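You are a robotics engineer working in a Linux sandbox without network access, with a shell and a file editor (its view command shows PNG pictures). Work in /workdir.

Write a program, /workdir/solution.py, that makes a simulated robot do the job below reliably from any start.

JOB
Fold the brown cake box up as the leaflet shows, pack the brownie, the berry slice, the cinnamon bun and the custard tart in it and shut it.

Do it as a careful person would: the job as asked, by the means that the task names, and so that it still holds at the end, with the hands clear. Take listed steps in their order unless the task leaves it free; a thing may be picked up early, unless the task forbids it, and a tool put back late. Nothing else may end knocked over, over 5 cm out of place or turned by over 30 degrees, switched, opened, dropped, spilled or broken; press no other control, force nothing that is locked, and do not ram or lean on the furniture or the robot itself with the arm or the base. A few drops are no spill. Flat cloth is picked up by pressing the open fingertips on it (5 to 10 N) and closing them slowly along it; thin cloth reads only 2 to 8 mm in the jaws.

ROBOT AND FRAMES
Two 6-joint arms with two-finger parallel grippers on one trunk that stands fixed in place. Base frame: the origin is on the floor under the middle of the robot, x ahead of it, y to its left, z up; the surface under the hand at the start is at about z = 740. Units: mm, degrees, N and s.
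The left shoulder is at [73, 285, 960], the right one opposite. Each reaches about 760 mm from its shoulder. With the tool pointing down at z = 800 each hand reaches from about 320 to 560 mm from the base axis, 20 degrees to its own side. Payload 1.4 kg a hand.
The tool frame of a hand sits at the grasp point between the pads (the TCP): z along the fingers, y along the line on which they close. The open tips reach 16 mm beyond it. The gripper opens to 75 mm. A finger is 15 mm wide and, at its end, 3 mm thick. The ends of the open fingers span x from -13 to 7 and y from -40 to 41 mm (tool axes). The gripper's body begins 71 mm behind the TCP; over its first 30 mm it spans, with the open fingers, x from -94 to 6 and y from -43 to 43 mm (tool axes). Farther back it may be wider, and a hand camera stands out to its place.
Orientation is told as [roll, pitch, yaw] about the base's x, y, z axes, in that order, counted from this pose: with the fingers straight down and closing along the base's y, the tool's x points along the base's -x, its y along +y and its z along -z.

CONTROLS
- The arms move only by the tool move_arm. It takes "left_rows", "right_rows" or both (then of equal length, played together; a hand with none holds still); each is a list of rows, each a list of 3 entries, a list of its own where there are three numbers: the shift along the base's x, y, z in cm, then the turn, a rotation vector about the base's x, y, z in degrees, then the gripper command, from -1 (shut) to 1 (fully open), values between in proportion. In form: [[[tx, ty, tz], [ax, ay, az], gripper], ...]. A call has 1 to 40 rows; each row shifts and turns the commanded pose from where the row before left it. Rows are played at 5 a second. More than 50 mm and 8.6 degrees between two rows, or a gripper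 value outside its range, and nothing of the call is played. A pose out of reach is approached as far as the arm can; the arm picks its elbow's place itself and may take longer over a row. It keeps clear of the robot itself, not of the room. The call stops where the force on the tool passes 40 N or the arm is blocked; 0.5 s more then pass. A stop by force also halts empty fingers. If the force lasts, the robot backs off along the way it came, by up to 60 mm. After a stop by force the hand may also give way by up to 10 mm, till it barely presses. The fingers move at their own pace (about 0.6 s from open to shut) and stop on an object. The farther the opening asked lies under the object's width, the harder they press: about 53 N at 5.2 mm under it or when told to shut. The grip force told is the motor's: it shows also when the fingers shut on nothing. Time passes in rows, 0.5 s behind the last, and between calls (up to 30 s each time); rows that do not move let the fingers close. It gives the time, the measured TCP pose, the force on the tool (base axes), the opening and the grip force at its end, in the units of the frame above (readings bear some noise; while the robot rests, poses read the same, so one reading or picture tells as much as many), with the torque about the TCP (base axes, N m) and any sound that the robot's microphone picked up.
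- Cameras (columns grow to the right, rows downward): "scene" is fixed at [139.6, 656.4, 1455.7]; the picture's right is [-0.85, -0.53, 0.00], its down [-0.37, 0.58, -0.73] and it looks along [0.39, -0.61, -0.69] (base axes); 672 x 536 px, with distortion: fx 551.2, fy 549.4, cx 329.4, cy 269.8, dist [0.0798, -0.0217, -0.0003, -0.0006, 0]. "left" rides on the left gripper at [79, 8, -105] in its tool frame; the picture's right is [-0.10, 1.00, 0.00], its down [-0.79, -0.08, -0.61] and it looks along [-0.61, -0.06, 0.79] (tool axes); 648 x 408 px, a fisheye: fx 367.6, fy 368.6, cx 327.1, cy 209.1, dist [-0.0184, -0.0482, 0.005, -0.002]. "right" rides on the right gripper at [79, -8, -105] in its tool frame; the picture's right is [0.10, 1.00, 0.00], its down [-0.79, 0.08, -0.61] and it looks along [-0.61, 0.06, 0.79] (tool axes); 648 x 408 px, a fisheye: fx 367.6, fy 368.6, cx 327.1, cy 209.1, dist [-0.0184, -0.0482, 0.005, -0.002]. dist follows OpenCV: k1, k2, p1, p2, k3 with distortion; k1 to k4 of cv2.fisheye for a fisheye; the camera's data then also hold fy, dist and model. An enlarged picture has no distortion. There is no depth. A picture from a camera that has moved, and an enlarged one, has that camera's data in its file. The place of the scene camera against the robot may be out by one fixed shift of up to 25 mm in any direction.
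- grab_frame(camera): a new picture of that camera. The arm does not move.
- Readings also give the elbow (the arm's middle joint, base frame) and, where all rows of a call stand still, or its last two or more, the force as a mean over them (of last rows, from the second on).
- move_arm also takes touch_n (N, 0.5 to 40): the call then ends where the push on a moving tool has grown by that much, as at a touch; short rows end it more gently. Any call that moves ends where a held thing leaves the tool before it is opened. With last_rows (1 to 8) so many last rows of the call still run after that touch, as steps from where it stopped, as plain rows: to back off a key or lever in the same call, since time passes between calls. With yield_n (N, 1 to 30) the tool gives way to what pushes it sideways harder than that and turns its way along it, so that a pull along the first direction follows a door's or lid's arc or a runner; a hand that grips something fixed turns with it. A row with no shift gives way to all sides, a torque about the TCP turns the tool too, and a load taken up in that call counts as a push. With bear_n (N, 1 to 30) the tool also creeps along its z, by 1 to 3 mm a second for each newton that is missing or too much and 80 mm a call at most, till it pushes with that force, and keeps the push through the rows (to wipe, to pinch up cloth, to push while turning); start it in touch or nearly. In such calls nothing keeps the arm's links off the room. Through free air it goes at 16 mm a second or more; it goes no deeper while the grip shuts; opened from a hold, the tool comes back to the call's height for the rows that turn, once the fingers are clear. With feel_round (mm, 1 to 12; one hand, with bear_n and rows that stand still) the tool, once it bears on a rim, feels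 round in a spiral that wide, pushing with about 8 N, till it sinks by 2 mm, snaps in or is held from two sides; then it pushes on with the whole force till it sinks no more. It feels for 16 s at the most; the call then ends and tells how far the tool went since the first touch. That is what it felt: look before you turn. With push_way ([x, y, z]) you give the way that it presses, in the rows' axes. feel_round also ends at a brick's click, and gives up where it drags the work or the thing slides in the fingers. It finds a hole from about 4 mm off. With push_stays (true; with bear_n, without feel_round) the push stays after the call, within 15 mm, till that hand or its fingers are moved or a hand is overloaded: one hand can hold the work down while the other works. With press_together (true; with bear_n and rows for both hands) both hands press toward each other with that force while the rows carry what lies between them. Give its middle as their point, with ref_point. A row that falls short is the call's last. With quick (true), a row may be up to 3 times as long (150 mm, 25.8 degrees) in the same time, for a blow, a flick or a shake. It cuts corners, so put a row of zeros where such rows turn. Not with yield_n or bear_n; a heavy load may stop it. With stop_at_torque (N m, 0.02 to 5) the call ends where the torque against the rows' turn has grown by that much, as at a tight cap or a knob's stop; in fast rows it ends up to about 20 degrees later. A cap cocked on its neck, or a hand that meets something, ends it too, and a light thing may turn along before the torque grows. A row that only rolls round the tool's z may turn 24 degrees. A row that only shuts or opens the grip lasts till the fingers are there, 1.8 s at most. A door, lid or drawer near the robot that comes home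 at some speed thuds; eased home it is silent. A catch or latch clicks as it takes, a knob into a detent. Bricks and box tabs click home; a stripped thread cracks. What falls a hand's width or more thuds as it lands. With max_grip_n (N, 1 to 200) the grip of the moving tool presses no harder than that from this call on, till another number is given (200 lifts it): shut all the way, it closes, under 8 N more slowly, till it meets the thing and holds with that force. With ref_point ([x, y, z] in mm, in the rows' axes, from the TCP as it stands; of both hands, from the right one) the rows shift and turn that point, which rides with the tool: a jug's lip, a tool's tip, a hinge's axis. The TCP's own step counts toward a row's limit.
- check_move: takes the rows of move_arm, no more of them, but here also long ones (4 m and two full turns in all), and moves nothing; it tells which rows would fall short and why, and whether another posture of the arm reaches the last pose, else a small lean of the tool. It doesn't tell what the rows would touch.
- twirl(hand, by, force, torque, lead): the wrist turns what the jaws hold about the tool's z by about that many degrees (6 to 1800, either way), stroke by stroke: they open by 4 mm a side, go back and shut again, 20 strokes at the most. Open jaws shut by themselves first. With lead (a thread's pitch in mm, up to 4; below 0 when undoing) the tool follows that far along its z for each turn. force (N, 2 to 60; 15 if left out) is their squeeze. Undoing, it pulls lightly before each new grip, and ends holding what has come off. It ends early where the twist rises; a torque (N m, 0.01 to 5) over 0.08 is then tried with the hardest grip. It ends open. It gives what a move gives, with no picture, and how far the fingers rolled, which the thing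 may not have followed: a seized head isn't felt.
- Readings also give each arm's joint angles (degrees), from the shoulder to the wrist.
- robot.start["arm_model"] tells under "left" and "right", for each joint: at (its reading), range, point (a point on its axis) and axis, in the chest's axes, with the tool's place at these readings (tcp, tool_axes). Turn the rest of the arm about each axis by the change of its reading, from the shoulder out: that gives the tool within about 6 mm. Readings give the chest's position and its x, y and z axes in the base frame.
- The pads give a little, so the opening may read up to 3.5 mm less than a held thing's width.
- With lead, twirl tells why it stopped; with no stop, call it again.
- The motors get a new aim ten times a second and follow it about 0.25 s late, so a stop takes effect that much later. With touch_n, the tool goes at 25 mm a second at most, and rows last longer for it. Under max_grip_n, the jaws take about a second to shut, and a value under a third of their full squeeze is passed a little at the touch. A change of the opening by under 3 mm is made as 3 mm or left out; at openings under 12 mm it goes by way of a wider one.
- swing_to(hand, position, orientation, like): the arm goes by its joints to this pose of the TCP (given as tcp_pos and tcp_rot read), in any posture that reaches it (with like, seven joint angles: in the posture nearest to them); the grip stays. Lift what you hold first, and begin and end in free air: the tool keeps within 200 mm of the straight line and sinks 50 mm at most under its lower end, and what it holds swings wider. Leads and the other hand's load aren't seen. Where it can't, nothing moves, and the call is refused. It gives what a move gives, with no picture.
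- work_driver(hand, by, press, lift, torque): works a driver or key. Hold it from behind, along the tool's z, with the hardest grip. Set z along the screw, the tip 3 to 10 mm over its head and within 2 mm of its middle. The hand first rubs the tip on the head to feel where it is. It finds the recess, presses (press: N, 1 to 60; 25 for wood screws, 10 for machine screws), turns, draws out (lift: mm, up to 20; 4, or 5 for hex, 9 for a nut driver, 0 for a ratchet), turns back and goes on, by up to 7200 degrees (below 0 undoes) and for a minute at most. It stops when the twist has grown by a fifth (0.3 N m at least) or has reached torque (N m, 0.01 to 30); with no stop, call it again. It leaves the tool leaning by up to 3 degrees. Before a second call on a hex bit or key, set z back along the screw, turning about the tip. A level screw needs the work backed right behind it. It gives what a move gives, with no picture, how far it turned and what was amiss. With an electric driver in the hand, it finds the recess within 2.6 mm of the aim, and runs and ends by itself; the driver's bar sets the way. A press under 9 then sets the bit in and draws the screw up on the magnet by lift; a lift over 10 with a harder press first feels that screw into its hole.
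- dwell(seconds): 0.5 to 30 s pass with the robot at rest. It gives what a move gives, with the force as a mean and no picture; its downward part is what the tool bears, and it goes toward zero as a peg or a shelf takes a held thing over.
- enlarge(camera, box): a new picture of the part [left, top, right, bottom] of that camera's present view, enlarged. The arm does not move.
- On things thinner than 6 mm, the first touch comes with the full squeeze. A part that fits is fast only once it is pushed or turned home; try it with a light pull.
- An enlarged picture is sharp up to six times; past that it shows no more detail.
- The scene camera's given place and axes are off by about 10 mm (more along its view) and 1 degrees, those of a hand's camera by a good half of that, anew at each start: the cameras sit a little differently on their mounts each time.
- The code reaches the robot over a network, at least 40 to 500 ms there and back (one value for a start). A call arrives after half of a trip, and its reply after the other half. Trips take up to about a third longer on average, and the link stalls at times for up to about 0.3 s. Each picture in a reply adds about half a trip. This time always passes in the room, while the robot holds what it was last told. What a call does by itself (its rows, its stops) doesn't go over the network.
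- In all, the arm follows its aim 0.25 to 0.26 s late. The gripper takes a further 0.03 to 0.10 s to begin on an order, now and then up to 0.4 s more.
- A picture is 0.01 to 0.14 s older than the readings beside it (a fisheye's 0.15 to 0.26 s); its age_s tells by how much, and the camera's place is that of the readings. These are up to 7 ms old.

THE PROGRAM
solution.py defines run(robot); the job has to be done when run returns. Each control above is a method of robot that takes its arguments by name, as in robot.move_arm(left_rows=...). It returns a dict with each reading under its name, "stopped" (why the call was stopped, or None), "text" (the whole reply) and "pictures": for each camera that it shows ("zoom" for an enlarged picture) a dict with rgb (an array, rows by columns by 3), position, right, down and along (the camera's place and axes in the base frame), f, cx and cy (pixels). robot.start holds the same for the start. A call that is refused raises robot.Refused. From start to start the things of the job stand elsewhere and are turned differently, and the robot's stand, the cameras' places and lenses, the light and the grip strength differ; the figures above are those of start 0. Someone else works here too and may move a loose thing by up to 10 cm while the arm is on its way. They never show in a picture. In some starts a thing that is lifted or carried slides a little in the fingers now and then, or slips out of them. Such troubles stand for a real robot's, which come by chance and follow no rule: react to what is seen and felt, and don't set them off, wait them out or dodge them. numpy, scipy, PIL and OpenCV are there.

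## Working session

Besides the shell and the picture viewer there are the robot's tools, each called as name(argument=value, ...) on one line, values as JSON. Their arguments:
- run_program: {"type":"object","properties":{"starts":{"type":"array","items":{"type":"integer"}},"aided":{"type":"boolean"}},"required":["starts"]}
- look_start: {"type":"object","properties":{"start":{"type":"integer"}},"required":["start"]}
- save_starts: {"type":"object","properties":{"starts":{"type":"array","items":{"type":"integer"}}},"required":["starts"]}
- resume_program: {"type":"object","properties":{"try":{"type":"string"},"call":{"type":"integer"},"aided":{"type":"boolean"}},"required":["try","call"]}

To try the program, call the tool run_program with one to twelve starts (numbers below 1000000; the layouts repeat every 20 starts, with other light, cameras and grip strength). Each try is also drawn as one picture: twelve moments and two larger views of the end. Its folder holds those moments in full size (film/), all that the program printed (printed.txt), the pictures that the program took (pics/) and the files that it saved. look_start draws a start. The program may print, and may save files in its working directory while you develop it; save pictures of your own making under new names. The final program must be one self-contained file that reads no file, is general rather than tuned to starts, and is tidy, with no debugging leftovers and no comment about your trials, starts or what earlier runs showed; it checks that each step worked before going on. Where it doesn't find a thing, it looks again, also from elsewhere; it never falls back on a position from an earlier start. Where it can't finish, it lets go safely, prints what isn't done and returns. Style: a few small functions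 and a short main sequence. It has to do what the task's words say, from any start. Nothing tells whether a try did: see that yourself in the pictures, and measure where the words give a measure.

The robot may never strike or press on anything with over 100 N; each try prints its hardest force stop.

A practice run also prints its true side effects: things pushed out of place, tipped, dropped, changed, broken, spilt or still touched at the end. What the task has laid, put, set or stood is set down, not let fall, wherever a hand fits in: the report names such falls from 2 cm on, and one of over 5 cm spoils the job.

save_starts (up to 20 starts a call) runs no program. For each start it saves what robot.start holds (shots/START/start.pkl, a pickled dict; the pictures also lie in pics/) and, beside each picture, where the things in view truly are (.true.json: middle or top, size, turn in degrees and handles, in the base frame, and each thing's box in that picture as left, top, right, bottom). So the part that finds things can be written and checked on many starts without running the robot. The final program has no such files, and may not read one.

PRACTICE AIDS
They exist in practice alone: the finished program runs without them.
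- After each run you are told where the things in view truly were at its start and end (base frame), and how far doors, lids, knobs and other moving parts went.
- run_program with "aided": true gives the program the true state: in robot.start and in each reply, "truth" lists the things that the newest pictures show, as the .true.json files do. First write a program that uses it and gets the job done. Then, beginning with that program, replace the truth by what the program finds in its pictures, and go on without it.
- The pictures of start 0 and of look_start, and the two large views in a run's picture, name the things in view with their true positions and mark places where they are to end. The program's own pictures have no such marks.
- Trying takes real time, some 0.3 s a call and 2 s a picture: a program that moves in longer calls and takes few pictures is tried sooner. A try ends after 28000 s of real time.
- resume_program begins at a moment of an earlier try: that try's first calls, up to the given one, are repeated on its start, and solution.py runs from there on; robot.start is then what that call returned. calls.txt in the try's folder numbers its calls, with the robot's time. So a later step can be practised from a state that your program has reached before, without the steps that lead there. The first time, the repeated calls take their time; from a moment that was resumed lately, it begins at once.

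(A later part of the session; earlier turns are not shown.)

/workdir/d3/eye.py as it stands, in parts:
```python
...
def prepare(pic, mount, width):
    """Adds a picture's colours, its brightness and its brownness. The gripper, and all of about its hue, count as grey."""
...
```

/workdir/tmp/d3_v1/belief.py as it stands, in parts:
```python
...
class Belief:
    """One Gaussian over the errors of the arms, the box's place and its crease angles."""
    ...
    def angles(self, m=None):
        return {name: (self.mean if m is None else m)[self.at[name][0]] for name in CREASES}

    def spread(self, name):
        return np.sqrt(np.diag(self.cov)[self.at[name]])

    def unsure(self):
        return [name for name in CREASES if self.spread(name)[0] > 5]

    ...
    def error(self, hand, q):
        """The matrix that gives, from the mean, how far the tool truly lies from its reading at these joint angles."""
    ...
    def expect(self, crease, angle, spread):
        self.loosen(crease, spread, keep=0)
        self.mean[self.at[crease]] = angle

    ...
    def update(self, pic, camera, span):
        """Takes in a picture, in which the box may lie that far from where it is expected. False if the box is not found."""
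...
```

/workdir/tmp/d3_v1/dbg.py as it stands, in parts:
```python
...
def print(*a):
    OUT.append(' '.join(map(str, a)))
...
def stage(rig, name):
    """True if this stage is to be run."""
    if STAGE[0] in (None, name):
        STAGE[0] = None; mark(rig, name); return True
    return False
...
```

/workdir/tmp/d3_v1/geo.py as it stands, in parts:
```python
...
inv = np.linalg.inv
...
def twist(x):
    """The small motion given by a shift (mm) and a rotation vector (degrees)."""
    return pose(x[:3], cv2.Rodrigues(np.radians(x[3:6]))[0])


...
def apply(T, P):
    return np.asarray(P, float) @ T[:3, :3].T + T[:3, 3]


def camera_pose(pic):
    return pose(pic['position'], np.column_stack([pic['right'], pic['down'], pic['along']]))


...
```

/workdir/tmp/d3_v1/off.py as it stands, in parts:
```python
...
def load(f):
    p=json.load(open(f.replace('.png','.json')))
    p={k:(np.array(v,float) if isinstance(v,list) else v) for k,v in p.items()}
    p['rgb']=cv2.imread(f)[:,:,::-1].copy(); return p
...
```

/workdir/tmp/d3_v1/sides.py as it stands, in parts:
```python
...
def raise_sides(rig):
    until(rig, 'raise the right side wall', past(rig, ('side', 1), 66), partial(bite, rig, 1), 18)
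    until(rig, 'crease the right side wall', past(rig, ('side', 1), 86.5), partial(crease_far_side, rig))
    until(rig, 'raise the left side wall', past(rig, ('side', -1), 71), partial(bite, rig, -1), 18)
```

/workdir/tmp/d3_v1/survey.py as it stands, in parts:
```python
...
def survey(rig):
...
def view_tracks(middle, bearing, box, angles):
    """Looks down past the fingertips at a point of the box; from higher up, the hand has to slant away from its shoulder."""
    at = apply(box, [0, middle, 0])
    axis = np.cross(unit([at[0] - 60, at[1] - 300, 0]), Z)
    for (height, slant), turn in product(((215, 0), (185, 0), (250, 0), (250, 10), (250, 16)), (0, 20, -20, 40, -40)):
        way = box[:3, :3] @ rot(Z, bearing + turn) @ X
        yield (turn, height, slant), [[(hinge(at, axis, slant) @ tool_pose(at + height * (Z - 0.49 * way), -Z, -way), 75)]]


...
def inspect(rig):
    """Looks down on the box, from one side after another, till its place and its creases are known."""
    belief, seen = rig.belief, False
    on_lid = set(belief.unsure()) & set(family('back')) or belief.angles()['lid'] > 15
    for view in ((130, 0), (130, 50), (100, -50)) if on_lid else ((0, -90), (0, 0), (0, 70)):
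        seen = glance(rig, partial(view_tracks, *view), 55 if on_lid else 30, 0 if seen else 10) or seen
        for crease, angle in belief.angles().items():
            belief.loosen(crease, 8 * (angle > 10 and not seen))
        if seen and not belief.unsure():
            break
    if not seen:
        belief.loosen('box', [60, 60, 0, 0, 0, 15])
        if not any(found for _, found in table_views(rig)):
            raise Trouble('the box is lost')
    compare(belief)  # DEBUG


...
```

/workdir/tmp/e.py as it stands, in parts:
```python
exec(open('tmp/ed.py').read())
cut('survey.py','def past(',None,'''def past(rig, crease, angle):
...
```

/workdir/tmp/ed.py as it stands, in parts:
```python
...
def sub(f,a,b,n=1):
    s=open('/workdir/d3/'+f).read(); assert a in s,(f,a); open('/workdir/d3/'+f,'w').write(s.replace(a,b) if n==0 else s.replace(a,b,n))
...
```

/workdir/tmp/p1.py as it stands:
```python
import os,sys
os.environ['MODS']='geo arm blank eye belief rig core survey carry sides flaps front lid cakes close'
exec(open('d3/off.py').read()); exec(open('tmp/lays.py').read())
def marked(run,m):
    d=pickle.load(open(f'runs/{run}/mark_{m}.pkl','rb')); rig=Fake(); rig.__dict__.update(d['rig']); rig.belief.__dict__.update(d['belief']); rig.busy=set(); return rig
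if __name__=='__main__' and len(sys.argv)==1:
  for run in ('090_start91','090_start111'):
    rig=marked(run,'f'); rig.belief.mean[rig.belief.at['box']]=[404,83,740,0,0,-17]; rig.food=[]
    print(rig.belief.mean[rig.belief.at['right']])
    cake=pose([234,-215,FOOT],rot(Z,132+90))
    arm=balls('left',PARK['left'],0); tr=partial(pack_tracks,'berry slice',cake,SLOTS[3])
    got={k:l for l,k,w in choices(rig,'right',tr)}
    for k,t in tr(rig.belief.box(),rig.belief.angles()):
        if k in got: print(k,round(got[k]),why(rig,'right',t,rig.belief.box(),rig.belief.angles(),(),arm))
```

View /workdir/tmp/a.png

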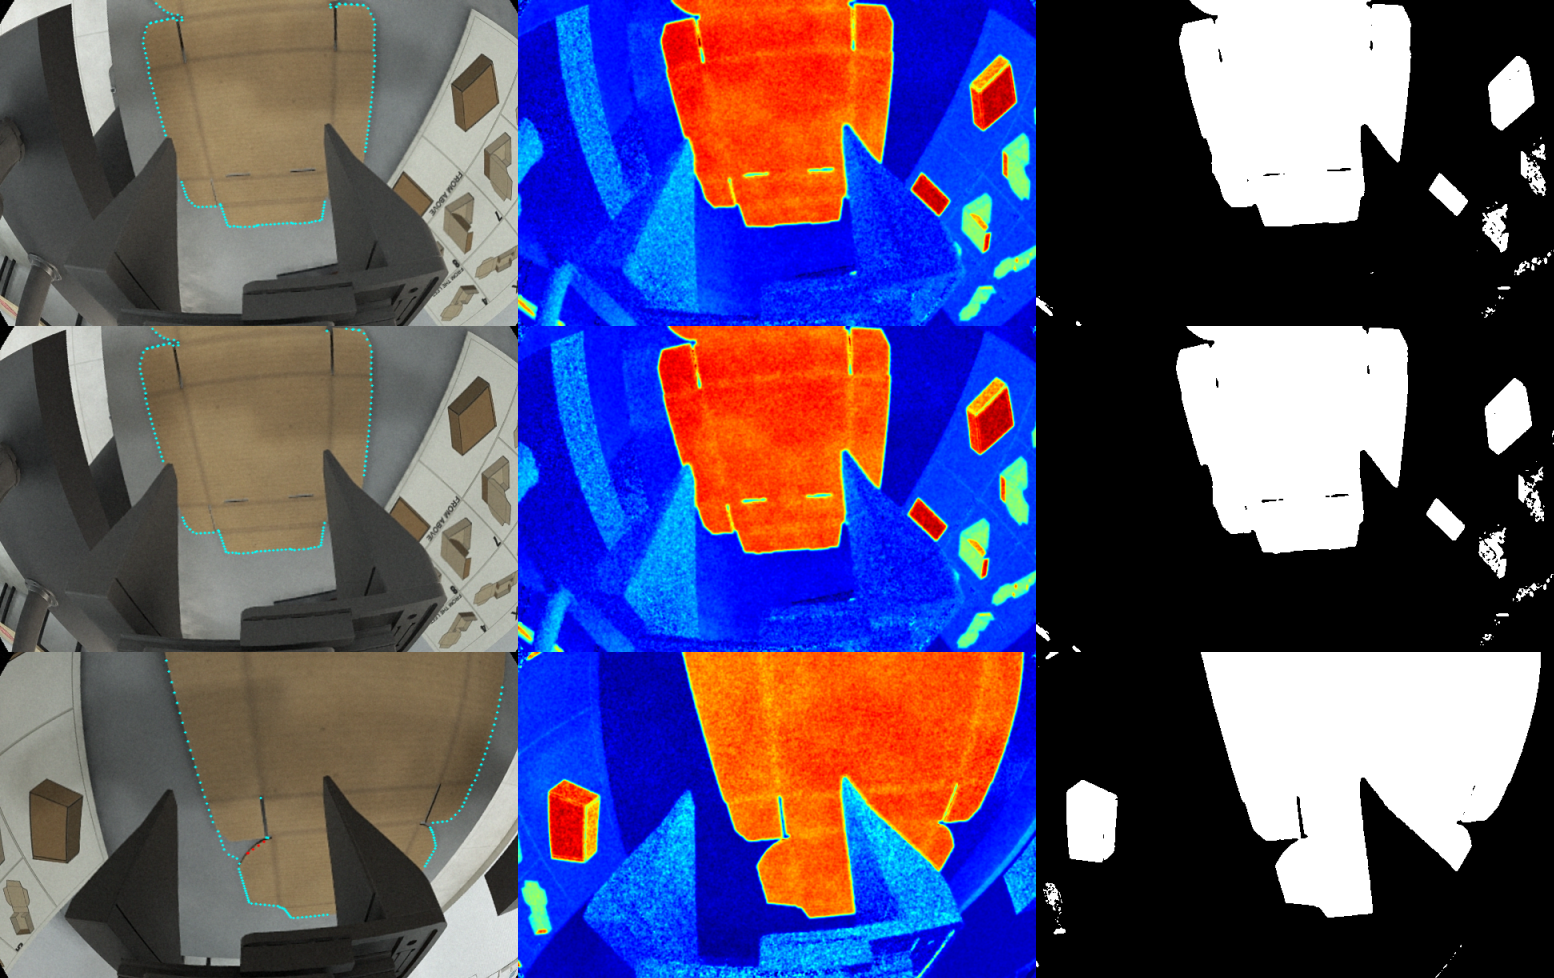

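```bash
cd /workdir && cat > tmp/sv.py <<'E'
exec(open('tmp/p1.py').read().split("if __name__")[0])
import glob
def entries(run):
    L=pickle.load(open(run+'/log.pkl','rb'))
    try: end=pickle.load(open(run+'/mark_b.pkl','rb'))['last']['clock']
    except Exception: end=1e9
    for k,e in enumerate(L):
        if 'pic' in e and e['cam']=='left' and 38<e['r']['clock']<=end and not e['span']: yield k,e
def rebuild(e):
    h=e['cam']; b=Belief(); b.mean,b.cov=[x.copy() for x in e['prior']]
    pic=prepare(dict(e['pic']),e['mount'][h],min(75,e['r'][h+'_width'])); pic['clear']=np.unpackbits(e['clear'])[:408*648].reshape(408,648)>0
    read=camera_pose(pic)@inv(e['told'][h]); err=b.error(h,np.delete(np.array(e['r'][h+'_joint angles'],float),2))
    return b,pic,(lambda m: read@twist(err@m)@e['mount'][h])
if __name__=='__main__':
  for run in sorted(sum((glob.glob('runs/'+a) for a in sys.argv[1:]),[])):
    out=[];n=[0,0]
    for k,e in entries(run):
        b,pic,cam=rebuild(e); T={c:e['true'].get(c,{}).get('now',0) for c in (('side',1),('side',-1))}
        un=[c for c in b.unsure() if c[0]=='side']; kind='i' if un else 'a'
        name=un[0] if un else ('side',1) if b.angles()['side',1]<66 else ('side',-1)
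        if not un and 66<=b.angles()['side',1]<84: continue
        b.expect(name,45,25); ok=b.update(pic,cam,0); n[kind=='a']+=1
        a,sp=b.angles()[name],b.spread(name)[0]
        if abs(a-T[name])>3.5 or sp>5 or not ok: out.append('%s%d%s:%.0f±%.0f/%.0f%s'%(kind,k,'-+'[name[1]>0],a,sp,T[name],'' if ok else '!'))
    print(run[5:],n,*out,flush=True)
E
(python3 tmp/sv.py '090*' '092_start1[23]*' > tmp/o1.txt 2>&1 & python3 tmp/sv.py '091*' '092_start1[45]*' '096*' > tmp/o2.txt 2>&1; wait); cat tmp/o1.txt tmp/o2.txt
```

```text
090_start100 [13, 16] a15+:59±2/0 i167-:17±4/6
090_start110 [17, 24] i44+:20±4/11 i72+:29±3/35 i199-:7±2/4
090_start111 [12, 17] a30+:40±2/0 i49+:29±3/14 a140-:20±3/0
090_start115 [13, 14] i64+:1±2/40 a96-:17±3/0
090_start116 [13, 13] i28+:22±4/15
090_start66 [13, 14] i142-:17±4/13
090_start75 [13, 11]
090_start76 [11, 11] i143-:18±3/14
090_start78 [14, 17] i30+:21±4/14 a108-:19±3/1 a110-:90±2/1 a123-:19±3/1
090_start91 [11, 17] a16+:63±2/0 a156-:23±1/20 a185-:47±2/42
092_start120 [15, 18] a15+:62±2/0 a165-:27±3/0 a181-:21±2/16
092_start122 [12, 15] i59+:26±3/31 a137-:18±3/0
092_start128 [15, 20] i169-:24±3/19
092_start134 [12, 13] i28+:25±4/22 i61+:4±2/41
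092_start137 [15, 23] a33+:58±2/0 i190-:24±3/19 a221-:57±3/33 a251-:54±3/41
092_start139 [14, 14] i42+:34±3/30
091_start120 [15, 25] a172-:29±3/0 a234-:54±2/59
091_start121 [11, 15] i45+:21±5/14 i61+:22±4/27
091_start122 [12, 16] i59+:26±3/31
091_start123 [15, 19] a15+:59±2/0 i45+:24±3/18 a47+:14±2/18 i90+:27±3/32 a180-:19±3/0
091_start124 [10, 13] a173-:39±3/43
091_start125 [12, 20] a163-:73±2/28 a190-:57±3/38
091_start128 [13, 18] i140-:24±3/19
091_start129 [11, 11] i43+:29±3/33
091_start131 [11, 20] a16+:59±2/0 a124-:19±3/0 a139-:19±3/0 a200-:48±3/40
091_start134 [11, 11] i46+:30±3/34
091_start137 [12, 12]
091_start139 [14, 14] i45+:20±5/12 i60+:30±3/22 i75+:25±3/32
092_start146 [13, 15] a79+:45±4/37
092_start147 [14, 21] a219-:51±4/35
092_start152 [14, 33] a16+:59±2/0 i202-:23±3/18 a278-:45±25/62
092_start153 [11, 15]
096_start318 [4, 4]
```

```bash
cd /workdir && grep -n "view_tracks" d3/*.py; cat d3/close.py d3/cakes.py
```

```text
d3/survey.py:87:def view_tracks(middle, bearing, box, angles):
d3/survey.py:111:        seen = glance(rig, partial(view_tracks, *view), 55 if on_lid else 30, 0 if seen else 10) or seen


# ---------------------------------------------------------------- shutting the box

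SHUT_BACK = [[(150, 70, 0, -55, 1), (100, 10, 0, -55, 1)], [(40, 8, 0, -55, 1), (0, 40, 0, -55, 1)],
             [(85, 30, 75, -63, 1), (0, 39, 75, -63, 1), (-2, 41, 75, -26, 1), (3, 41, 75, -12, 1)]]
SHUT_FRONT = [[(45, 95, 0, -30), (25, 32, 0, -50)], [(3, 30, 0, -50), (45, 130, 0, -25), (-25, 72, 0, -35), (-30, 110, 0, -10), (-30, 56, 0, -10)]]


def shut_tracks(rig, hand):
    return stances(rig, hand, *(('back', (0,), (20, 35, 5, -10), SHUT_BACK) if hand == 'left' else ('front', (0,), (20, 35, 5), SHUT_FRONT)))


def shut_plan(rig, box=None):
    return roomiest_pair(*(choices(rig, hand, shut_tracks(rig, hand), families(('back', 'front')), box) for hand in SIDE))


def come_to(rig, hand, crease, key):
    follow(rig, hand, approach(rig, hand, shut_tracks(rig, hand), key)[0], step=20)
    rig.busy.add(hand)
    return Stance(rig, hand, rig.belief.box(), crease, *key)


def lower_lid(rig, left, right):
    """The left hand pushes the back wall up against the right fingertips: first shut, and then open, to tip the lid over the box."""
    start = rig.belief.angles()['back'] - 4
    right.go(right.stop(3, 30, 0, -50, force=(-2, 0)))
    arc = [left.stop(*behind(a, r), 0, -55, 1, push * np.subtract(behind(a, 0, -1), (0, 1.5)))
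           for a, r, push in ((start, 65, 0), (start, 46, 0), (max(start, 40), 44, 2), (60, 42, 3), (76, 41, 4), (98, 40, 6))]
    left.go(*arc, *arc[-2:1:-1], left.stop(85, 30, 0, -55, 1), step=7)
    TRACE[:] = ['   ']; trace(rig, left, right)  # DEBUG
    left.go(left.stop(*SHUT_BACK[2][0]), wait=3)
    rig.belief.expect_all({'back': (87, 3), 'lid': (72, 8), 'tuck': (rig.belief.angles()['tuck'], 3)})
    left.go(*[left.stop(x, z, 75, -63, 1, (-push, 0)) for x, z, push in ((45, 34, 0), (20, 39, 3), (-2, 39, 6))], step=6)
    trace(rig, left, right)  # DEBUG
    left.go(left.stop(-2, 40, 75, -26, 1, (-6, 0)), step=8, turn=3)
    trace(rig, left, right)  # DEBUG
    left.go(left.stop(3, 41, 75, -26, 1), step=4)
    trace(rig, left, right); print(*TRACE)  # DEBUG
    right.go(right.stop(30, 30, 0, -50), right.stop(60, 70, 0, -40), right.stop(45, 130, 0, -25), step=15)
    if not rig.look('right', shifted=6):
        raise Trouble('the right hand does not see the box')
    compare(rig.belief)  # DEBUG


def tuck_in(rig, left, right, deeper):
    """The right fingertips bend the tuck back, the left hand lowers it behind the front wall, and the right one presses the lid home."""
    TRACE[:] = ['   ']  # DEBUG
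    slope = 180 - rig.belief.angles()['back'] - rig.belief.angles()['lid']
    clear = max(slope, 17)
    high = 29 + 3 * clear
    left.go(left.stop(3, 41, 75, slope - clear - 26, 1), step=4, turn=2)
    right.go(right.stop(30, high + 12, 0, -35), right.stop(0, high + 8, 0, -35), step=10)
    for x, z, push, lower in ((-15, high + 6, 3, clear), (-25, high + 3, 5, clear), (-24, 68, 5, 11), (-20, 63, 4, 7), (10, 64, 0, 7), (20, 80, 0, 2)):
        rig.play({'right': [right.stop(x - deeper * (push > 3), z, 0, -35, force=(-push, 0))],
                  'left': [left.stop(3, 41, 75, slope - lower - 26, 1, (-push, 0))]}, step=5, turn=2)
        trace(rig, left, right)  # DEBUG
    left.go(left.stop(25, 70, 75, -25, 1), left.stop(60, 120, 75, -25, 1), step=10)
    right.go(right.stop(15, 110, 0, -20), right.stop(-30, 110, 0, -10), right.stop(-30, 90, 0, -10), step=12)
    for _ in range(2):
        rig.play({'right': [(rig.command['right'], 0)]}, wait=15, bear_n=10, push_way=[0, 0, -1])
        rig.command['right'] = rig.reading('right')
        trace(rig, left, right)  # DEBUG
    print(*TRACE)  # DEBUG
    right.go(right.stop(-25, right.tip()[1] + 12, 0, -10), right.stop(-10, 130, 0, -10), step=5)


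def shut_lid(rig, attempt):
    if shut_plan(rig)[0] < 10:
        shift_box(rig, (390, 130, 5), lambda box: shut_plan(rig, box)[0])
    keys = needs_room(shut_plan(rig))
    right, left = come_to(rig, 'right', 'front', keys[1]), come_to(rig, 'left', 'back', keys[0])
    likely = {'back': (48, 9), 'lid': (52, 9), 'tuck': (62, 6)}
    try:
        lower_lid(rig, left, right)
        tuck_in(rig, *(Stance(rig, s.hand, rig.belief.box(), s.crease, 0, s.c, s.lean) for s in (left, right)), (0, 5, 9)[attempt % 3])
        likely = {'back': (75, 14), 'lid': (78, 14), 'tuck': (72, 5)}
    finally:
        rig.busy.clear()
        rig.belief.expect_all(likely)


def shut_box(rig):
    rig.food = [block([-95, -95, 0], [95, 95, 10], rig.slate)]
    until(rig, 'shut the lid', lambda _: past(rig, 'back', 80)() and rig.belief.lid_down(), partial(shut_lid, rig), 6)


# ---------------------------------------------------------------- the cakes

CAKES = {'brownie': (52, 52), 'berry slice': (58, 46), 'cinnamon bun': (50,), 'custard tart': (54,)}
HUES = {'brownie': (0.57, 1), 'berry slice': (1, 99), 'cinnamon bun': (0.1, 0.57), 'custard tart': (0.1, 0.57)}
SLOTS = np.array([(-35, 36), (35, 36), (-35, -32), (35, -32)])
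LEANS = (25, 30, 20, 35, 40, 44, 10, 0)
FOOT, CARRIED, GENTLY = TABLE + 7, TABLE + 63, 3


def cake_colours(view):
    """At the height of the cakes' tops: the redness; a hue that glare does not change, 0 for grey; and what may be card."""
    (pic, camera), grid = view, GRID + 24 * Z
    red, green, blue = np.moveaxis(top_view([view], grid), 2, 0)
    hue = np.nan_to_num((red - green) / np.maximum(red - blue, 0.01)) * (red**2 - green**2 > 0.105 * np.minimum(red, 1)**2)
    hue[(sample(pic['grey'], project(pic, apply(inv(camera), grid))) > 243) & (blue > 0.8 * red)] = 1.4  # icing, in glare
    return red, hue, (hue < 0.57) & (blue > 0.5 * red)


def cake_top(colours, name, near, box):
    """Where, about that point, the colours are those of a cake's top."""
    (red, hue, card), (low, high), off = colours, HUES[name], np.linalg.norm(GRID - near, axis=2)
    top = (hue > low) & (hue <= high) & (off < 30 + 10 * len(CAKES[name])) & (red > 0.6 * np.median(red[off < 15]))
    return grown(grown(top & ~(card & (np.abs(apply(inv(box), near)[:2]).max() < 125)), 1), -2)


def find_cakes(view, box, likely):
    """For each cake that a picture shows well: how steeply it is seen, its name, and the frame under it with x along its longer side."""
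    red, hue, card = colours = cake_colours(view)
    yellow = grown(cv2.blur(((hue > 0.1) & (hue < 0.37) & ~card).astype(float), (13, 13)) > 0.25, 3)
    for (name, (low, high)), where in zip(HUES.items(), (likely, likely, likely & ~yellow, likely & yellow)):
        share = cv2.blur(((hue > low) & (hue <= high) & ~card).astype(float), (13, 13)) * where
        for patch in sorted(patches(share > 0.6), key=lambda patch: -share[patch].max())[:3]:
            near = GRID[patch & (share > share[patch].max() - 0.02)].mean(0)
            top, steep = cake_top(colours, name, near, box), unit(view[1][:3, 3] - near - 24 * Z)[2]
            if steep > 0.7 and top.any() and np.isfinite(red[np.linalg.norm(GRID - near, axis=2) < 28]).all():
                frame, half = frame_round(GRID[patches(top)[0]])
                if np.abs(np.sort(2 * half + 17 - 4 * len(CAKES[name])) - sorted(CAKES[name])).max() < 13:
                    yield steep, name, at_height(frame, FOOT) @ pose(R=rot(Z, 90 * (half[1] > half[0])))
                    break


def cake_shift(view, name, cake):
    """How far a cake lies from this frame, told by the outline of its top, of a round one by the far half; None if it is not about there."""
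    (pic, camera), half = view, np.array(CAKES[name]) / 2
    sight, n = unit((cake - camera)[:3, 3] + 22 * Z), np.array([rot(Z, a) @ X for a in range(5, 360, 10)])
    n = n[(n @ cake[:3, :3].T @ sight > -0.24) | (len(half) > 1)]
    P = n * (half if len(half) == 1 else (half / np.abs(n[:, :2])).min(1, keepdims=True)) + (17 if name == 'cinnamon bun' else 21) * Z
    shifts = (GRID[:37, :37] - GRID[18, 18]).reshape(-1, 3) / 2
    inner, outer = (np.log(sample(pic['colour'], project(pic, apply(inv(camera), apply(cake, P + d * n) + shifts[:, None]))) + 10) for d in (-2.5, 2.5))
    score = np.minimum(np.abs(inner - outer).max(2) / 0.6 + 5 * np.ptp(inner - outer, axis=2), 1).mean(1) - (shifts @ sight / 80)**2
    if score.max() > np.clip(-1.35 * sight[2], 0.6, 0.85):
        return shifts[score > score.max() - 0.04].mean(0)


def overlook_tracks(middle, box, angles):
    """Looks down past the fingertips at a point of the table."""
    out = unit([middle[0] - 60, middle[1] + 300, 0])
    for tilt, far, turn in product((0, 12, 24), (350, 300), (-90, 90, -60, 60, -30, 30, 0)):
        way = unit(np.tan(np.radians(tilt)) * out - Z)
        eye = tool_pose([*middle, TABLE + 25] - far * way, way, rot(Z, turn) @ -out)
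        yield (tilt, far, turn), [[(eye @ pose(TIP, rot(Y, 26)) @ pose([-79, 0, 105]), 75)]]


def seek_cakes(rig):
    """Looks into the box and at the slate, and then round about, till it has seen all four cakes."""
    box, slate, found, rig.cakes = rig.belief.box()[:2, 3], rig.slate[:2, 3], [], {}
    likely = (np.linalg.norm(GRID[:, :, None, :2] - [box, slate], axis=3).min(2) < 230) & (GRID[..., 0] > rig.table_edge + 20)
    for middle in (box, slate, (box + slate) / 2, box - [40, 30], *(slate + way for way in ([0, -110], [110, 0], [-110, 0], [0, 110])), box + [60, -120]):
        tracks = partial(overlook_tracks, middle)
        room, key, _ = roomiest(choices(rig, 'right', tracks), other_arm(rig, 'right'))
        if room > 6:
            go_to(rig, 'right', tracks, key)
            rig.look('right', spans=(0, 130) if middle is box else (0,))
            found += find_cakes(rig.view, rig.belief.box(), likely)
            rig.cakes = {name: frame for _, name, frame in sorted(found, key=lambda cake: cake[0])}
            noted_cakes([rig.view], None, rig.cakes)  # DEBUG
        if len(rig.cakes) == len(CAKES) and (middle is not box or not loose_cakes(rig)):
            rig.food = cake_solids(rig, CAKES)
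            return
    raise Trouble('a cake is not found')


def cake_solids(rig, names):
    return [block([-27, -27, 0], [27, 27, 27], rig.cakes[name]) for name in names]


def slot_offsets(rig, name):
    """How far a cake lies from each of the four places in the box."""
    return np.abs(apply(inv(rig.belief.box()), rig.cakes[name][:3, 3])[:2] - SLOTS).max(1)


def loose_cakes(rig):
    return [name for name in CAKES if slot_offsets(rig, name).min() > 13]


def cake_grasp(lean):
    return back(tool_pose(16 * Z, rot(Y, -lean) @ -Z, -X), -8)


def slot_frame(box, slot):
    return box @ pose([*slot, CARD + 2], rot(Z, 90))


def put_tracks(slot, leans, box, angles):
    for lean in leans:
        put = slot_frame(box, slot)
        yield lean, [[(T @ cake_grasp(lean), 0) for T in (at_height(put, CARRIED), put)]]


def packing_room(rig, box):
    return min(room_for(rig, 'right', [partial(put_tracks, slot, (25, 30) if slot[1] > 0 else (40,))], (), box) for slot in SLOTS)


def pack_tracks(name, cake, slot, box, angles):
    """Takes a cake, carries it low and level, or else tipping it a little, and sets it down at that place in the box."""
    size, put = CAKES[name], slot_frame(box, slot)
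    for tip, lean, turn in product((0, 12), LEANS, (0, 180, 90, 270) if len(size) > 1 else range(0, 360, 30)):
        take, grasps = cake @ pose(R=rot(Z, turn)), [cake_grasp(a) for a in np.linspace(lean - tip, lean, 9)]
        way, T = [(B @ grasp, 0) for B, grasp in zip(between(at_height(take, CARRIED), at_height(put, CARRIED), 9), grasps)], take @ grasps[0]
        yield (lean, turn, tip), ([(above(back(T, 60), 25), 75), (above(T, 35), 75), (T, 75)], way, [(put @ grasps[-1], 0)])


def reach_cake(rig, name, tracks, key):
    """Comes to a cake, with a last look from just over it. Gives the rest of the track."""
    cake, state = rig.cakes[name], (rig.belief.box(), rig.belief.angles())
    go_to(rig, 'right', partial(tracks, cake), key)
    follow(rig, 'right', dict(tracks(cake, *state))[key][0][1:2], step=15, wait=2)
    pic, camera = rig.picture('right')
    shift, across = cake_shift((pic, camera(rig.belief.mean)), name, cake), rig.tool('right')[:3, 1]
    noted_cakes([(pic, camera(rig.belief.mean))], None, {name: cake}); print('  %s off' % name, None if shift is None else shift[:2] @ (cake[:3, :3] @ rot(Z, key[1]))[:2, :2], key)  # DEBUG
    if shift is None or np.linalg.norm(shift) > 22 or abs(shift @ across) > 13:
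        raise Trouble(f'the {name} is not where it was')
    come, *rest = dict(tracks(pose((shift + shift @ across * across) / 2) @ cake, *state))[key]
    rig.settle('right', come[1][0], 1.2)
    follow(rig, 'right', come[2:], step=8)
    if rig.push('right')[2] < -8:
        raise Trouble('a finger has come down on something')
    rig.settle('right', come[2][0], 1.5)
    return rest


def hold_gently(rig):
    """Shuts the fingers softly on a cake. Gives the opening at which they stay, so that they cannot bite deeper."""
    rig.grip('right', 0, max_grip_n=GENTLY, wait=14)
    tell(rig, 'right', 'grip')  # DEBUG
    if rig.width('right') < 30:
        raise Trouble('the cake is not in the hand')
    return rig.width('right') - 0.3


def move_cake(rig, way, put):
    """Lifts the cake that lies between the fingers, carries it along these poses and sets it down."""
    opening = hold_gently(rig)
    for poses, pace, within in ((way[:1], 10, np.inf), (way[1:], 25, 1.2), ([above(put, 9)], 8, 1.5)):
        if rig.last['right_gripper_force'] < 0.8:
            opening = hold_gently(rig)
        follow(rig, 'right', [(T, opening) for T in poses], step=pace, turn=5)
        rig.settle('right', poses[-1], within)
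    rig.play({'right': [(above(rig.command['right'], -7), opening)]}, step=3)
    tell(rig, 'right', 'put')  # DEBUG
    rig.grip('right', opening + 13, wait=5)
    follow(rig, 'right', [(way[-1], opening + 13)], step=10)


def pack_cake(rig):
    """Packs the loose cake that is easiest to bring to the next free place."""
    loose, plans = loose_cakes(rig), []
    for name in [name for name in loose if slot_offsets(rig, name).min() < 45] or loose:
        free = np.all([slot_offsets(rig, other) > 54 for other in CAKES if other != name], axis=0)
        rig.food = cake_solids(rig, set(loose) - {name})
        for slot in SLOTS[free][:1]:
            room, key, _ = roomiest(choices(rig, 'right', partial(pack_tracks, name, rig.cakes[name], slot)), other_arm(rig, 'right'), 15)
            plans.append((room, name, key, slot))
    name, key, slot = needs_room(max(plans, key=lambda plan: plan[0], default=[-np.inf]))
    on_slate = np.abs(apply(inv(rig.slate), rig.cakes[name][:3, 3])[:2]).max() < 95
    way, [(put, _)] = reach_cake(rig, name, lambda cake, *state: pack_tracks(name, cake, slot, *state), key)
    move_cake(rig, [T for T, _ in way], put if on_slate else above(put, 7))


def pack_cakes(rig):
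    for _ in range(14):
        try:
            if 'right' in rig.busy or packing_room(rig, rig.belief.box()) < 0:
                shift_box(rig, (370, 80, -25), partial(packing_room, rig))
            seek_cakes(rig)
            if not loose_cakes(rig):
                in_box(); print('    seen:', *[apply(inv(rig.belief.box()), c[:3, 3])[:2].round() for c in rig.cakes.values()])  # DEBUG
                return
            pack_cake(rig)
        except Trouble as trouble:
            print(f'Another try to pack a cake: {trouble}.')
            let_go(rig)
    raise Trouble('could not pack the cakes')
```

```bash
cd /workdir && python3 - <<'E'
exec(open('tmp/ed.py').read())
sub('survey.py','def view_tracks(middle, bearing, box, angles):','def view_tracks(x, y, bearing, box, angles):')
sub('survey.py','at = apply(box, [0, middle, 0])','at = apply(box, [x, y, 0])')
sub('survey.py','''    for view in ((130, 0), (130, 50), (100, -50)) if on_lid else ((0, -90), (0, 0), (0, 70)):
''','''    aside = {(('side', 1),): 60, (('side', -1),): -35}.get(tuple(belief.unsure()), 0)  # brings a side wall's end out from behind the fingers
    for view in ((0, 130, 0), (0, 130, 50), (0, 100, -50)) if on_lid else ((aside, 0, -90), (0, 0, 0), (0, 0, 70)):
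''')
E
cat > d3/e4.py <<'E'


def trial(rig):
    if stage(rig, 'a'):
        survey(rig)
        raise_sides(rig)
    stage(rig, 'b')
E
d3/mk.sh carry.py sides.py flaps.py e4.py
```

```text
(no output)
```

run_program(starts=[318,117,113,111], aided=true)

```text
start 318: the program ran to its end; ended at 457 s after 226 calls; force stops 0; side effects: none; picture: runs/097_start318/film.png
truly, at the start (base frame, mm): brown cake box middle [376.0, 256.0, 741.0], turned 8.0 degrees; brownie middle [597.0, -202.0, 759.0], turned -157.0 degrees; brown cake box inside top [376.0, 258.0, 743.0], turned 8.0 degrees; berry slice middle [513.0, -233.0, 759.0], turned -163.0 degrees; cinnamon bun middle [564.0, -114.0, 761.0], turned -140.0 degrees; custard tart middle [482.0, -145.0, 759.0], turned -160.0 degrees; brown cake box left front ear middle [281.0, 124.0, 741.0], turned to -0.0 degrees (shut 90.0, open 0.0); brown cake box wall top middle [396.0, 111.0, 741.0], turned to -0.0 degrees (shut 90.0, open 0.0); brown cake box front wall middle [392.0, 140.0, 741.0], turned to -0.0 degrees (shut 90.0, open 0.0); brown cake box inner wall middle [400.0, 83.0, 741.0], turned to 0.0 degrees (shut 90.0, open 0.0); brown cake box left side middle [265.0, 241.0, 741.0], turned to 0.0 degrees (shut 90.0, open 0.0); brown cake box right front ear middle [503.0, 155.0, 741.0], turned to -0.0 degrees (shut 90.0, open 0.0); brown cake box right side middle [487.0, 271.0, 741.0], turned to 0.0 degrees (shut 90.0, open 0.0); brown cake box left back ear middle [249.0, 356.0, 741.0], turned to 0.0 degrees (shut 90.0, open 0.0); brown cake box back wall middle [360.0, 372.0, 741.0], turned to -0.0 degrees (shut 90.0, open 0.0); brown cake box right back ear middle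 [471.0, 387.0, 741.0], turned to 0.0 degrees (shut 90.0, open 0.0)
truly, at the end (base frame, mm): brown cake box middle [402.0, 166.0, 742.0], turned 9.0 degrees; brownie middle [597.0, -202.0, 759.0], turned -157.0 degrees; brown cake box inside top [402.0, 168.0, 743.0], turned 9.0 degrees; berry slice middle [513.0, -233.0, 759.0], turned -163.0 degrees; cinnamon bun middle [564.0, -114.0, 761.0], turned -140.0 degrees; custard tart middle [482.0, -145.0, 759.0], turned -160.0 degrees; brown cake box left back ear middle [291.0, 267.0, 766.0], turned to 0.1 degrees (shut 90.0, open 0.0); brown cake box left side middle [309.0, 151.0, 766.0], turned to 71.7 degrees (shut 90.0, open 0.0); brown cake box back wall middle [384.0, 282.0, 742.0], turned to 0.0 degrees (shut 90.0, open 0.0); brown cake box right back ear middle [480.0, 295.0, 766.0], turned to -16.3 degrees (shut 90.0, open 0.0); brown cake box right side middle [489.0, 179.0, 767.0], turned to 86.4 degrees (shut 90.0, open 0.0); brown cake box lid middle [367.0, 392.0, 742.0], turned to -0.0 degrees (shut 90.0, open 0.0); brown cake box left lid wing middle [266.0, 380.0, 742.0], turned to 0.2 degrees (shut 90.0, open 0.0); brown cake box right lid wing middle [467.0, 411.0, 742.0], turned to 0.1 degrees (shut 90.0, open 0.0); brown cake box left front ear middle [327.0, 35.0, 766.0], turned to 0.0 degrees (shut 90.0, open 0.0); brown cake box front wall middle [420.0, 50.0, 742.0], turned to 0.1 degrees (shut 90.0, open 0.0)
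truly, parts that move: brown cake box left front ear turns from 90 (shut) to 0 (open) degrees: -0 at the start, -0 to -0 on the way, 0 at the end; brown cake box wall top turns from 90 (shut) to 0 (open) degrees: -0 at the start, -0 to -0 on the way, -0 at the end; brown cake box front wall turns from 90 (shut) to 0 (open) degrees: -0 at the start, -0 to 0.1 on the way, 0.1 at the end; brown cake box inner wall turns from 90 (shut) to 0 (open) degrees: 0 at the start, 0 to 0 on the way, 0 at the end; brown cake box left side turns from 90 (shut) to 0 (open) degrees: 0 at the start, 0 to 128.5 on the way, 71.7 at the end; brown cake box right front ear turns from 90 (shut) to 0 (open) degrees: -0 at the start, -24.9 to -0 on the way, -16 at the end; brown cake box right side turns from 90 (shut) to 0 (open) degrees: 0 at the start, 0 to 149.2 on the way, 86.4 at the end; brown cake box left back ear turns from 90 (shut) to 0 (open) degrees: 0 at the start, 0 to 0.1 on the way, 0.1 at the end
a 0s b 457s | 0 retries

start 117: the program ran to its end; ended at 589 s after 297 calls; force stops 0; side effects: none; picture: runs/097_start117/film.png
truly, at the start (base frame, mm): brown cake box middle [431.0, 277.0, 741.0], turned -25.0 degrees; brownie middle [533.0, -55.0, 759.0], turned -95.0 degrees; brown cake box inside top [432.0, 279.0, 743.0], turned -25.0 degrees; berry slice middle [521.0, -144.0, 759.0], turned -101.0 degrees; cinnamon bun middle [440.0, -43.0, 761.0], turned -78.0 degrees; custard tart middle [429.0, -130.0, 759.0], turned -98.0 degrees; brown cake box left front ear middle [281.0, 217.0, 741.0], turned to -0.0 degrees (shut 90.0, open 0.0); brown cake box front wall middle [383.0, 171.0, 741.0], turned to -0.0 degrees (shut 90.0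, open 0.0); brown cake box wall top middle [371.0, 144.0, 741.0], turned to -0.0 degrees (shut 90.0, open 0.0); brown cake box left side middle [329.0, 324.0, 741.0], turned to 0.0 degrees (shut 90.0, open 0.0); brown cake box inner wall middle [359.0, 118.0, 741.0], turned to 0.0 degrees (shut 90.0, open 0.0); serving slate middle [481.0, -93.0, 744.0], turned -98.0 degrees; brown cake box right front ear middle [485.0, 124.0, 741.0], turned to -0.0 degrees (shut 90.0, open 0.0); brown cake box right side middle [533.0, 231.0, 741.0], turned to 0.0 degrees (shut 90.0, open 0.0); brown cake box left back ear middle [378.0, 430.0, 741.0], turned to 0.0 degrees (shut 90.0, open 0.0); brown cake box back wall middle [480.0, 384.0, 741.0], turned to -0.0 degrees (shut 90.0, open 0.0)
truly, at the end (base frame, mm): brown cake box middle [387.0, 239.0, 742.0], turned 1.0 degrees; brownie middle [533.0, -55.0, 759.0], turned -95.0 degrees; brown cake box inside top [387.0, 241.0, 743.0], turned 1.0 degrees; berry slice middle [521.0, -144.0, 759.0], turned -101.0 degrees; cinnamon bun middle [440.0, -43.0, 761.0], turned -78.0 degrees; custard tart middle [429.0, -130.0, 759.0], turned -98.0 degrees; brown cake box left back ear middle [290.0, 354.0, 766.0], turned to 0.1 degrees (shut 90.0, open 0.0); brown cake box back wall middle [384.0, 356.0, 742.0], turned to 0.0 degrees (shut 90.0, open 0.0); brown cake box left side middle [292.0, 237.0, 766.0], turned to 72.1 degrees (shut 90.0, open 0.0); brown cake box right back ear middle [480.0, 357.0, 766.0], turned to -16.4 degrees (shut 90.0, open 0.0); brown cake box right side middle [475.0, 241.0, 767.0], turned to 86.5 degrees (shut 90.0, open 0.0); brown cake box lid middle [382.0, 468.0, 741.0], turned to -0.0 degrees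 (shut 90.0, open 0.0); brown cake box left lid wing middle [280.0, 470.0, 742.0], turned to 0.1 degrees (shut 90.0, open 0.0); brown cake box right lid wing middle [484.0, 474.0, 742.0], turned to 0.0 degrees (shut 90.0, open 0.0); brown cake box left front ear middle [295.0, 120.0, 766.0], turned to 0.2 degrees (shut 90.0, open 0.0); brown cake box front wall middle [389.0, 122.0, 742.0], turned to 0.1 degrees (shut 90.0, open 0.0)
truly, parts that move: brown cake box left front ear turns from 90 (shut) to 0 (open) degrees: -0 at the start, -0 to 0.2 on the way, 0.2 at the end; brown cake box front wall turns from 90 (shut) to 0 (open) degrees: -0 at the start, -0 to 0.2 on the way, 0.1 at the end; brown cake box wall top turns from 90 (shut) to 0 (open) degrees: -0 at the start, -0 to -0 on the way, -0 at the end; brown cake box left side turns from 90 (shut) to 0 (open) degrees: 0 at the start, 0 to 129.2 on the way, 72.1 at the end; brown cake box inner wall turns from 90 (shut) to 0 (open) degrees: 0 at the start, 0 to 0 on the way, -0 at the end; brown cake box right front ear turns from 90 (shut) to 0 (open) degrees: -0 at the start, -25.5 to -0 on the way, -16 at the end; brown cake box right side turns from 90 (shut) to 0 (open) degrees: 0 at the start, 0 to 149.4 on the way, 86.5 at the end; brown cake box left back ear turns from 90 (shut) to 0 (open) degrees: 0 at the start, 0 to 0.2 on the way, 0.1 at the end
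a 0s b 588s | 0 retries

start 113: the program ran to its end; ended at 444 s after 258 calls; force stops 0; side effects: none; picture: runs/097_start113/film.png
truly, at the start (base frame, mm): brown cake box middle [431.0, 239.0, 741.0], turned 26.0 degrees; brownie middle [615.0, -184.0, 759.0], turned 179.0 degrees; brown cake box inside top [430.0, 240.0, 743.0], turned 26.0 degrees; berry slice middle [526.0, -178.0, 759.0], turned 173.0 degrees; cinnamon bun middle [621.0, -90.0, 761.0], turned -164.0 degrees; custard tart middle [533.0, -86.0, 759.0], turned 176.0 degrees; brown cake box left side middle [330.0, 189.0, 741.0], turned to 0.0 degrees (shut 90.0, open 0.0); brown cake box left front ear middle [382.0, 84.0, 741.0], turned to -0.0 degrees (shut 90.0, open 0.0); brown cake box front wall middle [482.0, 133.0, 741.0], turned to -0.0 degrees (shut 90.0, open 0.0); brown cake box left back ear middle [279.0, 294.0, 741.0], turned to 0.0 degrees (shut 90.0, open 0.0); brown cake box wall top middle [495.0, 107.0, 741.0], turned to -0.0 degrees (shut 90.0, open 0.0); brown cake box inner wall middle [508.0, 82.0, 741.0], turned to -0.0 degrees (shut 90.0, open 0.0); brown cake box back wall middle [379.0, 344.0, 741.0], turned to -0.0 degrees (shut 90.0, open 0.0); brown cake box right side middle [532.0, 288.0, 741.0], turned to 0.0 degrees (shut 90.0, open 0.0); brown cake box right front ear middle [583.0, 182.0, 741.0], turned to -0.0 degrees (shut 90.0, open 0.0); brown cake box left lid wing middle [237.0, 403.0, 741.0], turned to 0.0 degrees (shut 90.0, open 0.0)
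truly, at the end (base frame, mm): brown cake box middle [424.0, 233.0, 742.0], turned 24.0 degrees; brownie middle [615.0, -184.0, 759.0], turned 179.0 degrees; brown cake box inside top [424.0, 234.0, 743.0], turned 24.0 degrees; berry slice middle [526.0, -178.0, 759.0], turned 173.0 degrees; cinnamon bun middle [621.0, -90.0, 761.0], turned -164.0 degrees; custard tart middle [533.0, -86.0, 759.0], turned 176.0 degrees; brown cake box left back ear middle [293.0, 302.0, 766.0], turned to 0.0 degrees (shut 90.0, open 0.0); brown cake box back wall middle [377.0, 340.0, 742.0], turned to -0.0 degrees (shut 90.0, open 0.0); brown cake box left side middle [339.0, 195.0, 766.0], turned to 76.1 degrees (shut 90.0, open 0.0); brown cake box right back ear middle [465.0, 377.0, 766.0], turned to -13.9 degrees (shut 90.0, open 0.0); brown cake box right side middle [505.0, 268.0, 767.0], turned to 85.7 degrees (shut 90.0, open 0.0); brown cake box lid middle [332.0, 443.0, 741.0], turned to -0.0 degrees (shut 90.0, open 0.0); brown cake box left lid wing middle [237.0, 405.0, 741.0], turned to -0.0 degrees (shut 90.0, open 0.0); brown cake box right lid wing middle [424.0, 487.0, 742.0], turned to 0.0 degrees (shut 90.0, open 0.0); brown cake box left front ear middle [387.0, 88.0, 766.0], turned to 0.0 degrees (shut 90.0, open 0.0); brown cake box front wall middle [472.0, 125.0, 742.0], turned to 0.0 degrees (shut 90.0, open 0.0)
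truly, parts that move: brown cake box left side turns from 90 (shut) to 0 (open) degrees: 0 at the start, 0 to 133.9 on the way, 76.1 at the end; brown cake box left front ear turns from 90 (shut) to 0 (open) degrees: -0 at the start, -0 to 0.1 on the way, 0 at the end; brown cake box front wall turns from 90 (shut) to 0 (open) degrees: -0 at the start, -0 to 0.1 on the way, 0 at the end; brown cake box left back ear turns from 90 (shut) to 0 (open) degrees: 0 at the start, 0 to 0.1 on the way, 0 at the end; brown cake box wall top turns from 90 (shut) to 0 (open) degrees: -0 at the start, -0 to -0 on the way, -0 at the end; brown cake box inner wall turns from 90 (shut) to 0 (open) degrees: -0 at the start, -0 to -0 on the way, 0 at the end; brown cake box back wall turns from 90 (shut) to 0 (open) degrees: -0 at the start, -0.1 to 0.3 on the way, -0 at the end; brown cake box right side turns from 90 (shut) to 0 (open) degrees: 0 at the start, 0 to 149.1 on the way, 85.7 at the end
a 0s b 444s | 0 retries

start 111: the program ran to its end; ended at 501 s after 229 calls; force stops 0; side effects: none; picture: runs/097_start111/film.png
truly, at the start (base frame, mm): brown cake box middle [282.0, 141.0, 741.0], turned -10.0 degrees; brownie middle [297.0, -278.0, 759.0], turned 138.0 degrees; brown cake box inside top [282.0, 143.0, 743.0], turned -10.0 degrees; berry slice middle [234.0, -215.0, 759.0], turned 132.0 degrees; cinnamon bun middle [363.0, -211.0, 761.0], turned 155.0 degrees; custard tart middle [300.0, -150.0, 759.0], turned 135.0 degrees; brown cake box front wall middle [261.0, 25.0, 741.0], turned to -0.0 degrees (shut 90.0, open 0.0); serving slate middle [298.0, -213.0, 744.0], turned 135.0 degrees; brown cake box wall top middle [256.0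, -3.0, 741.0], turned to -0.0 degrees (shut 90.0, open 0.0); brown cake box inner wall middle [251.0, -31.0, 741.0], turned to 0.0 degrees (shut 90.0, open 0.0); brown cake box right front ear middle [372.0, 6.0, 741.0], turned to -0.0 degrees (shut 90.0, open 0.0); brown cake box left front ear middle [151.0, 45.0, 741.0], turned to -0.0 degrees (shut 90.0, open 0.0); brown cake box right side middle [392.0, 121.0, 741.0], turned to 0.0 degrees (shut 90.0, open 0.0); brown cake box left side middle [171.0, 161.0, 741.0], turned to 0.0 degrees (shut 90.0, open 0.0); brown cake box back wall middle [302.0, 256.0, 741.0], turned to -0.0 degrees (shut 90.0, open 0.0); brown cake box right back ear middle [413.0, 236.0, 741.0], turned to 0.0 degrees (shut 90.0, open 0.0)
truly, at the end (base frame, mm): brown cake box middle [379.0, 198.0, 742.0], turned -1.0 degrees; brownie middle [297.0, -278.0, 759.0], turned 138.0 degrees; brown cake box inside top [379.0, 200.0, 743.0], turned -1.0 degrees; berry slice middle [234.0, -215.0, 759.0], turned 132.0 degrees; cinnamon bun middle [363.0, -211.0, 761.0], turned 155.0 degrees; custard tart middle [300.0, -150.0, 759.0], turned 135.0 degrees; brown cake box left back ear middle [288.0, 316.0, 766.0], turned to 0.0 degrees (shut 90.0, open 0.0); brown cake box back wall middle [381.0, 315.0, 741.0], turned to -0.0 degrees (shut 90.0, open 0.0); brown cake box left side middle [286.0, 200.0, 766.0], turned to 74.3 degrees (shut 90.0, open 0.0); brown cake box right back ear middle [477.0, 312.0, 767.0], turned to -15.7 degrees (shut 90.0, open 0.0); brown cake box right side middle [467.0, 196.0, 767.0], turned to 86.9 degrees (shut 90.0, open 0.0); brown cake box lid middle [383.0, 427.0, 741.0], turned to 0.0 degrees (shut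 90.0, open 0.0); brown cake box left lid wing middle [281.0, 432.0, 742.0], turned to 0.1 degrees (shut 90.0, open 0.0); brown cake box right lid wing middle [485.0, 429.0, 742.0], turned to 0.0 degrees (shut 90.0, open 0.0); brown cake box left front ear middle [284.0, 82.0, 766.0], turned to 0.1 degrees (shut 90.0, open 0.0); brown cake box front wall middle [377.0, 81.0, 742.0], turned to 0.0 degrees (shut 90.0, open 0.0)
truly, parts that move: brown cake box front wall turns from 90 (shut) to 0 (open) degrees: -0 at the start, -0 to 0.2 on the way, 0 at the end; brown cake box wall top turns from 90 (shut) to 0 (open) degrees: -0 at the start, -0 to -0 on the way, -0 at the end; brown cake box inner wall turns from 90 (shut) to 0 (open) degrees: 0 at the start, 0 to 0 on the way, -0 at the end; brown cake box right front ear turns from 90 (shut) to 0 (open) degrees: -0 at the start, -24.3 to -0 on the way, -15.4 at the end; brown cake box left front ear turns from 90 (shut) to 0 (open) degrees: -0 at the start, -0 to 0.2 on the way, 0.1 at the end; brown cake box right side turns from 90 (shut) to 0 (open) degrees: 0 at the start, 0 to 148.8 on the way, 86.9 at the end; brown cake box left side turns from 90 (shut) to 0 (open) degrees: 0 at the start, 0 to 132.4 on the way, 74.3 at the end; brown cake box back wall turns from 90 (shut) to 0 (open) degrees: -0 at the start, -0.4 to 0.1 on the way, -0 at the end
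a 0s b 500s | 0 retries
```

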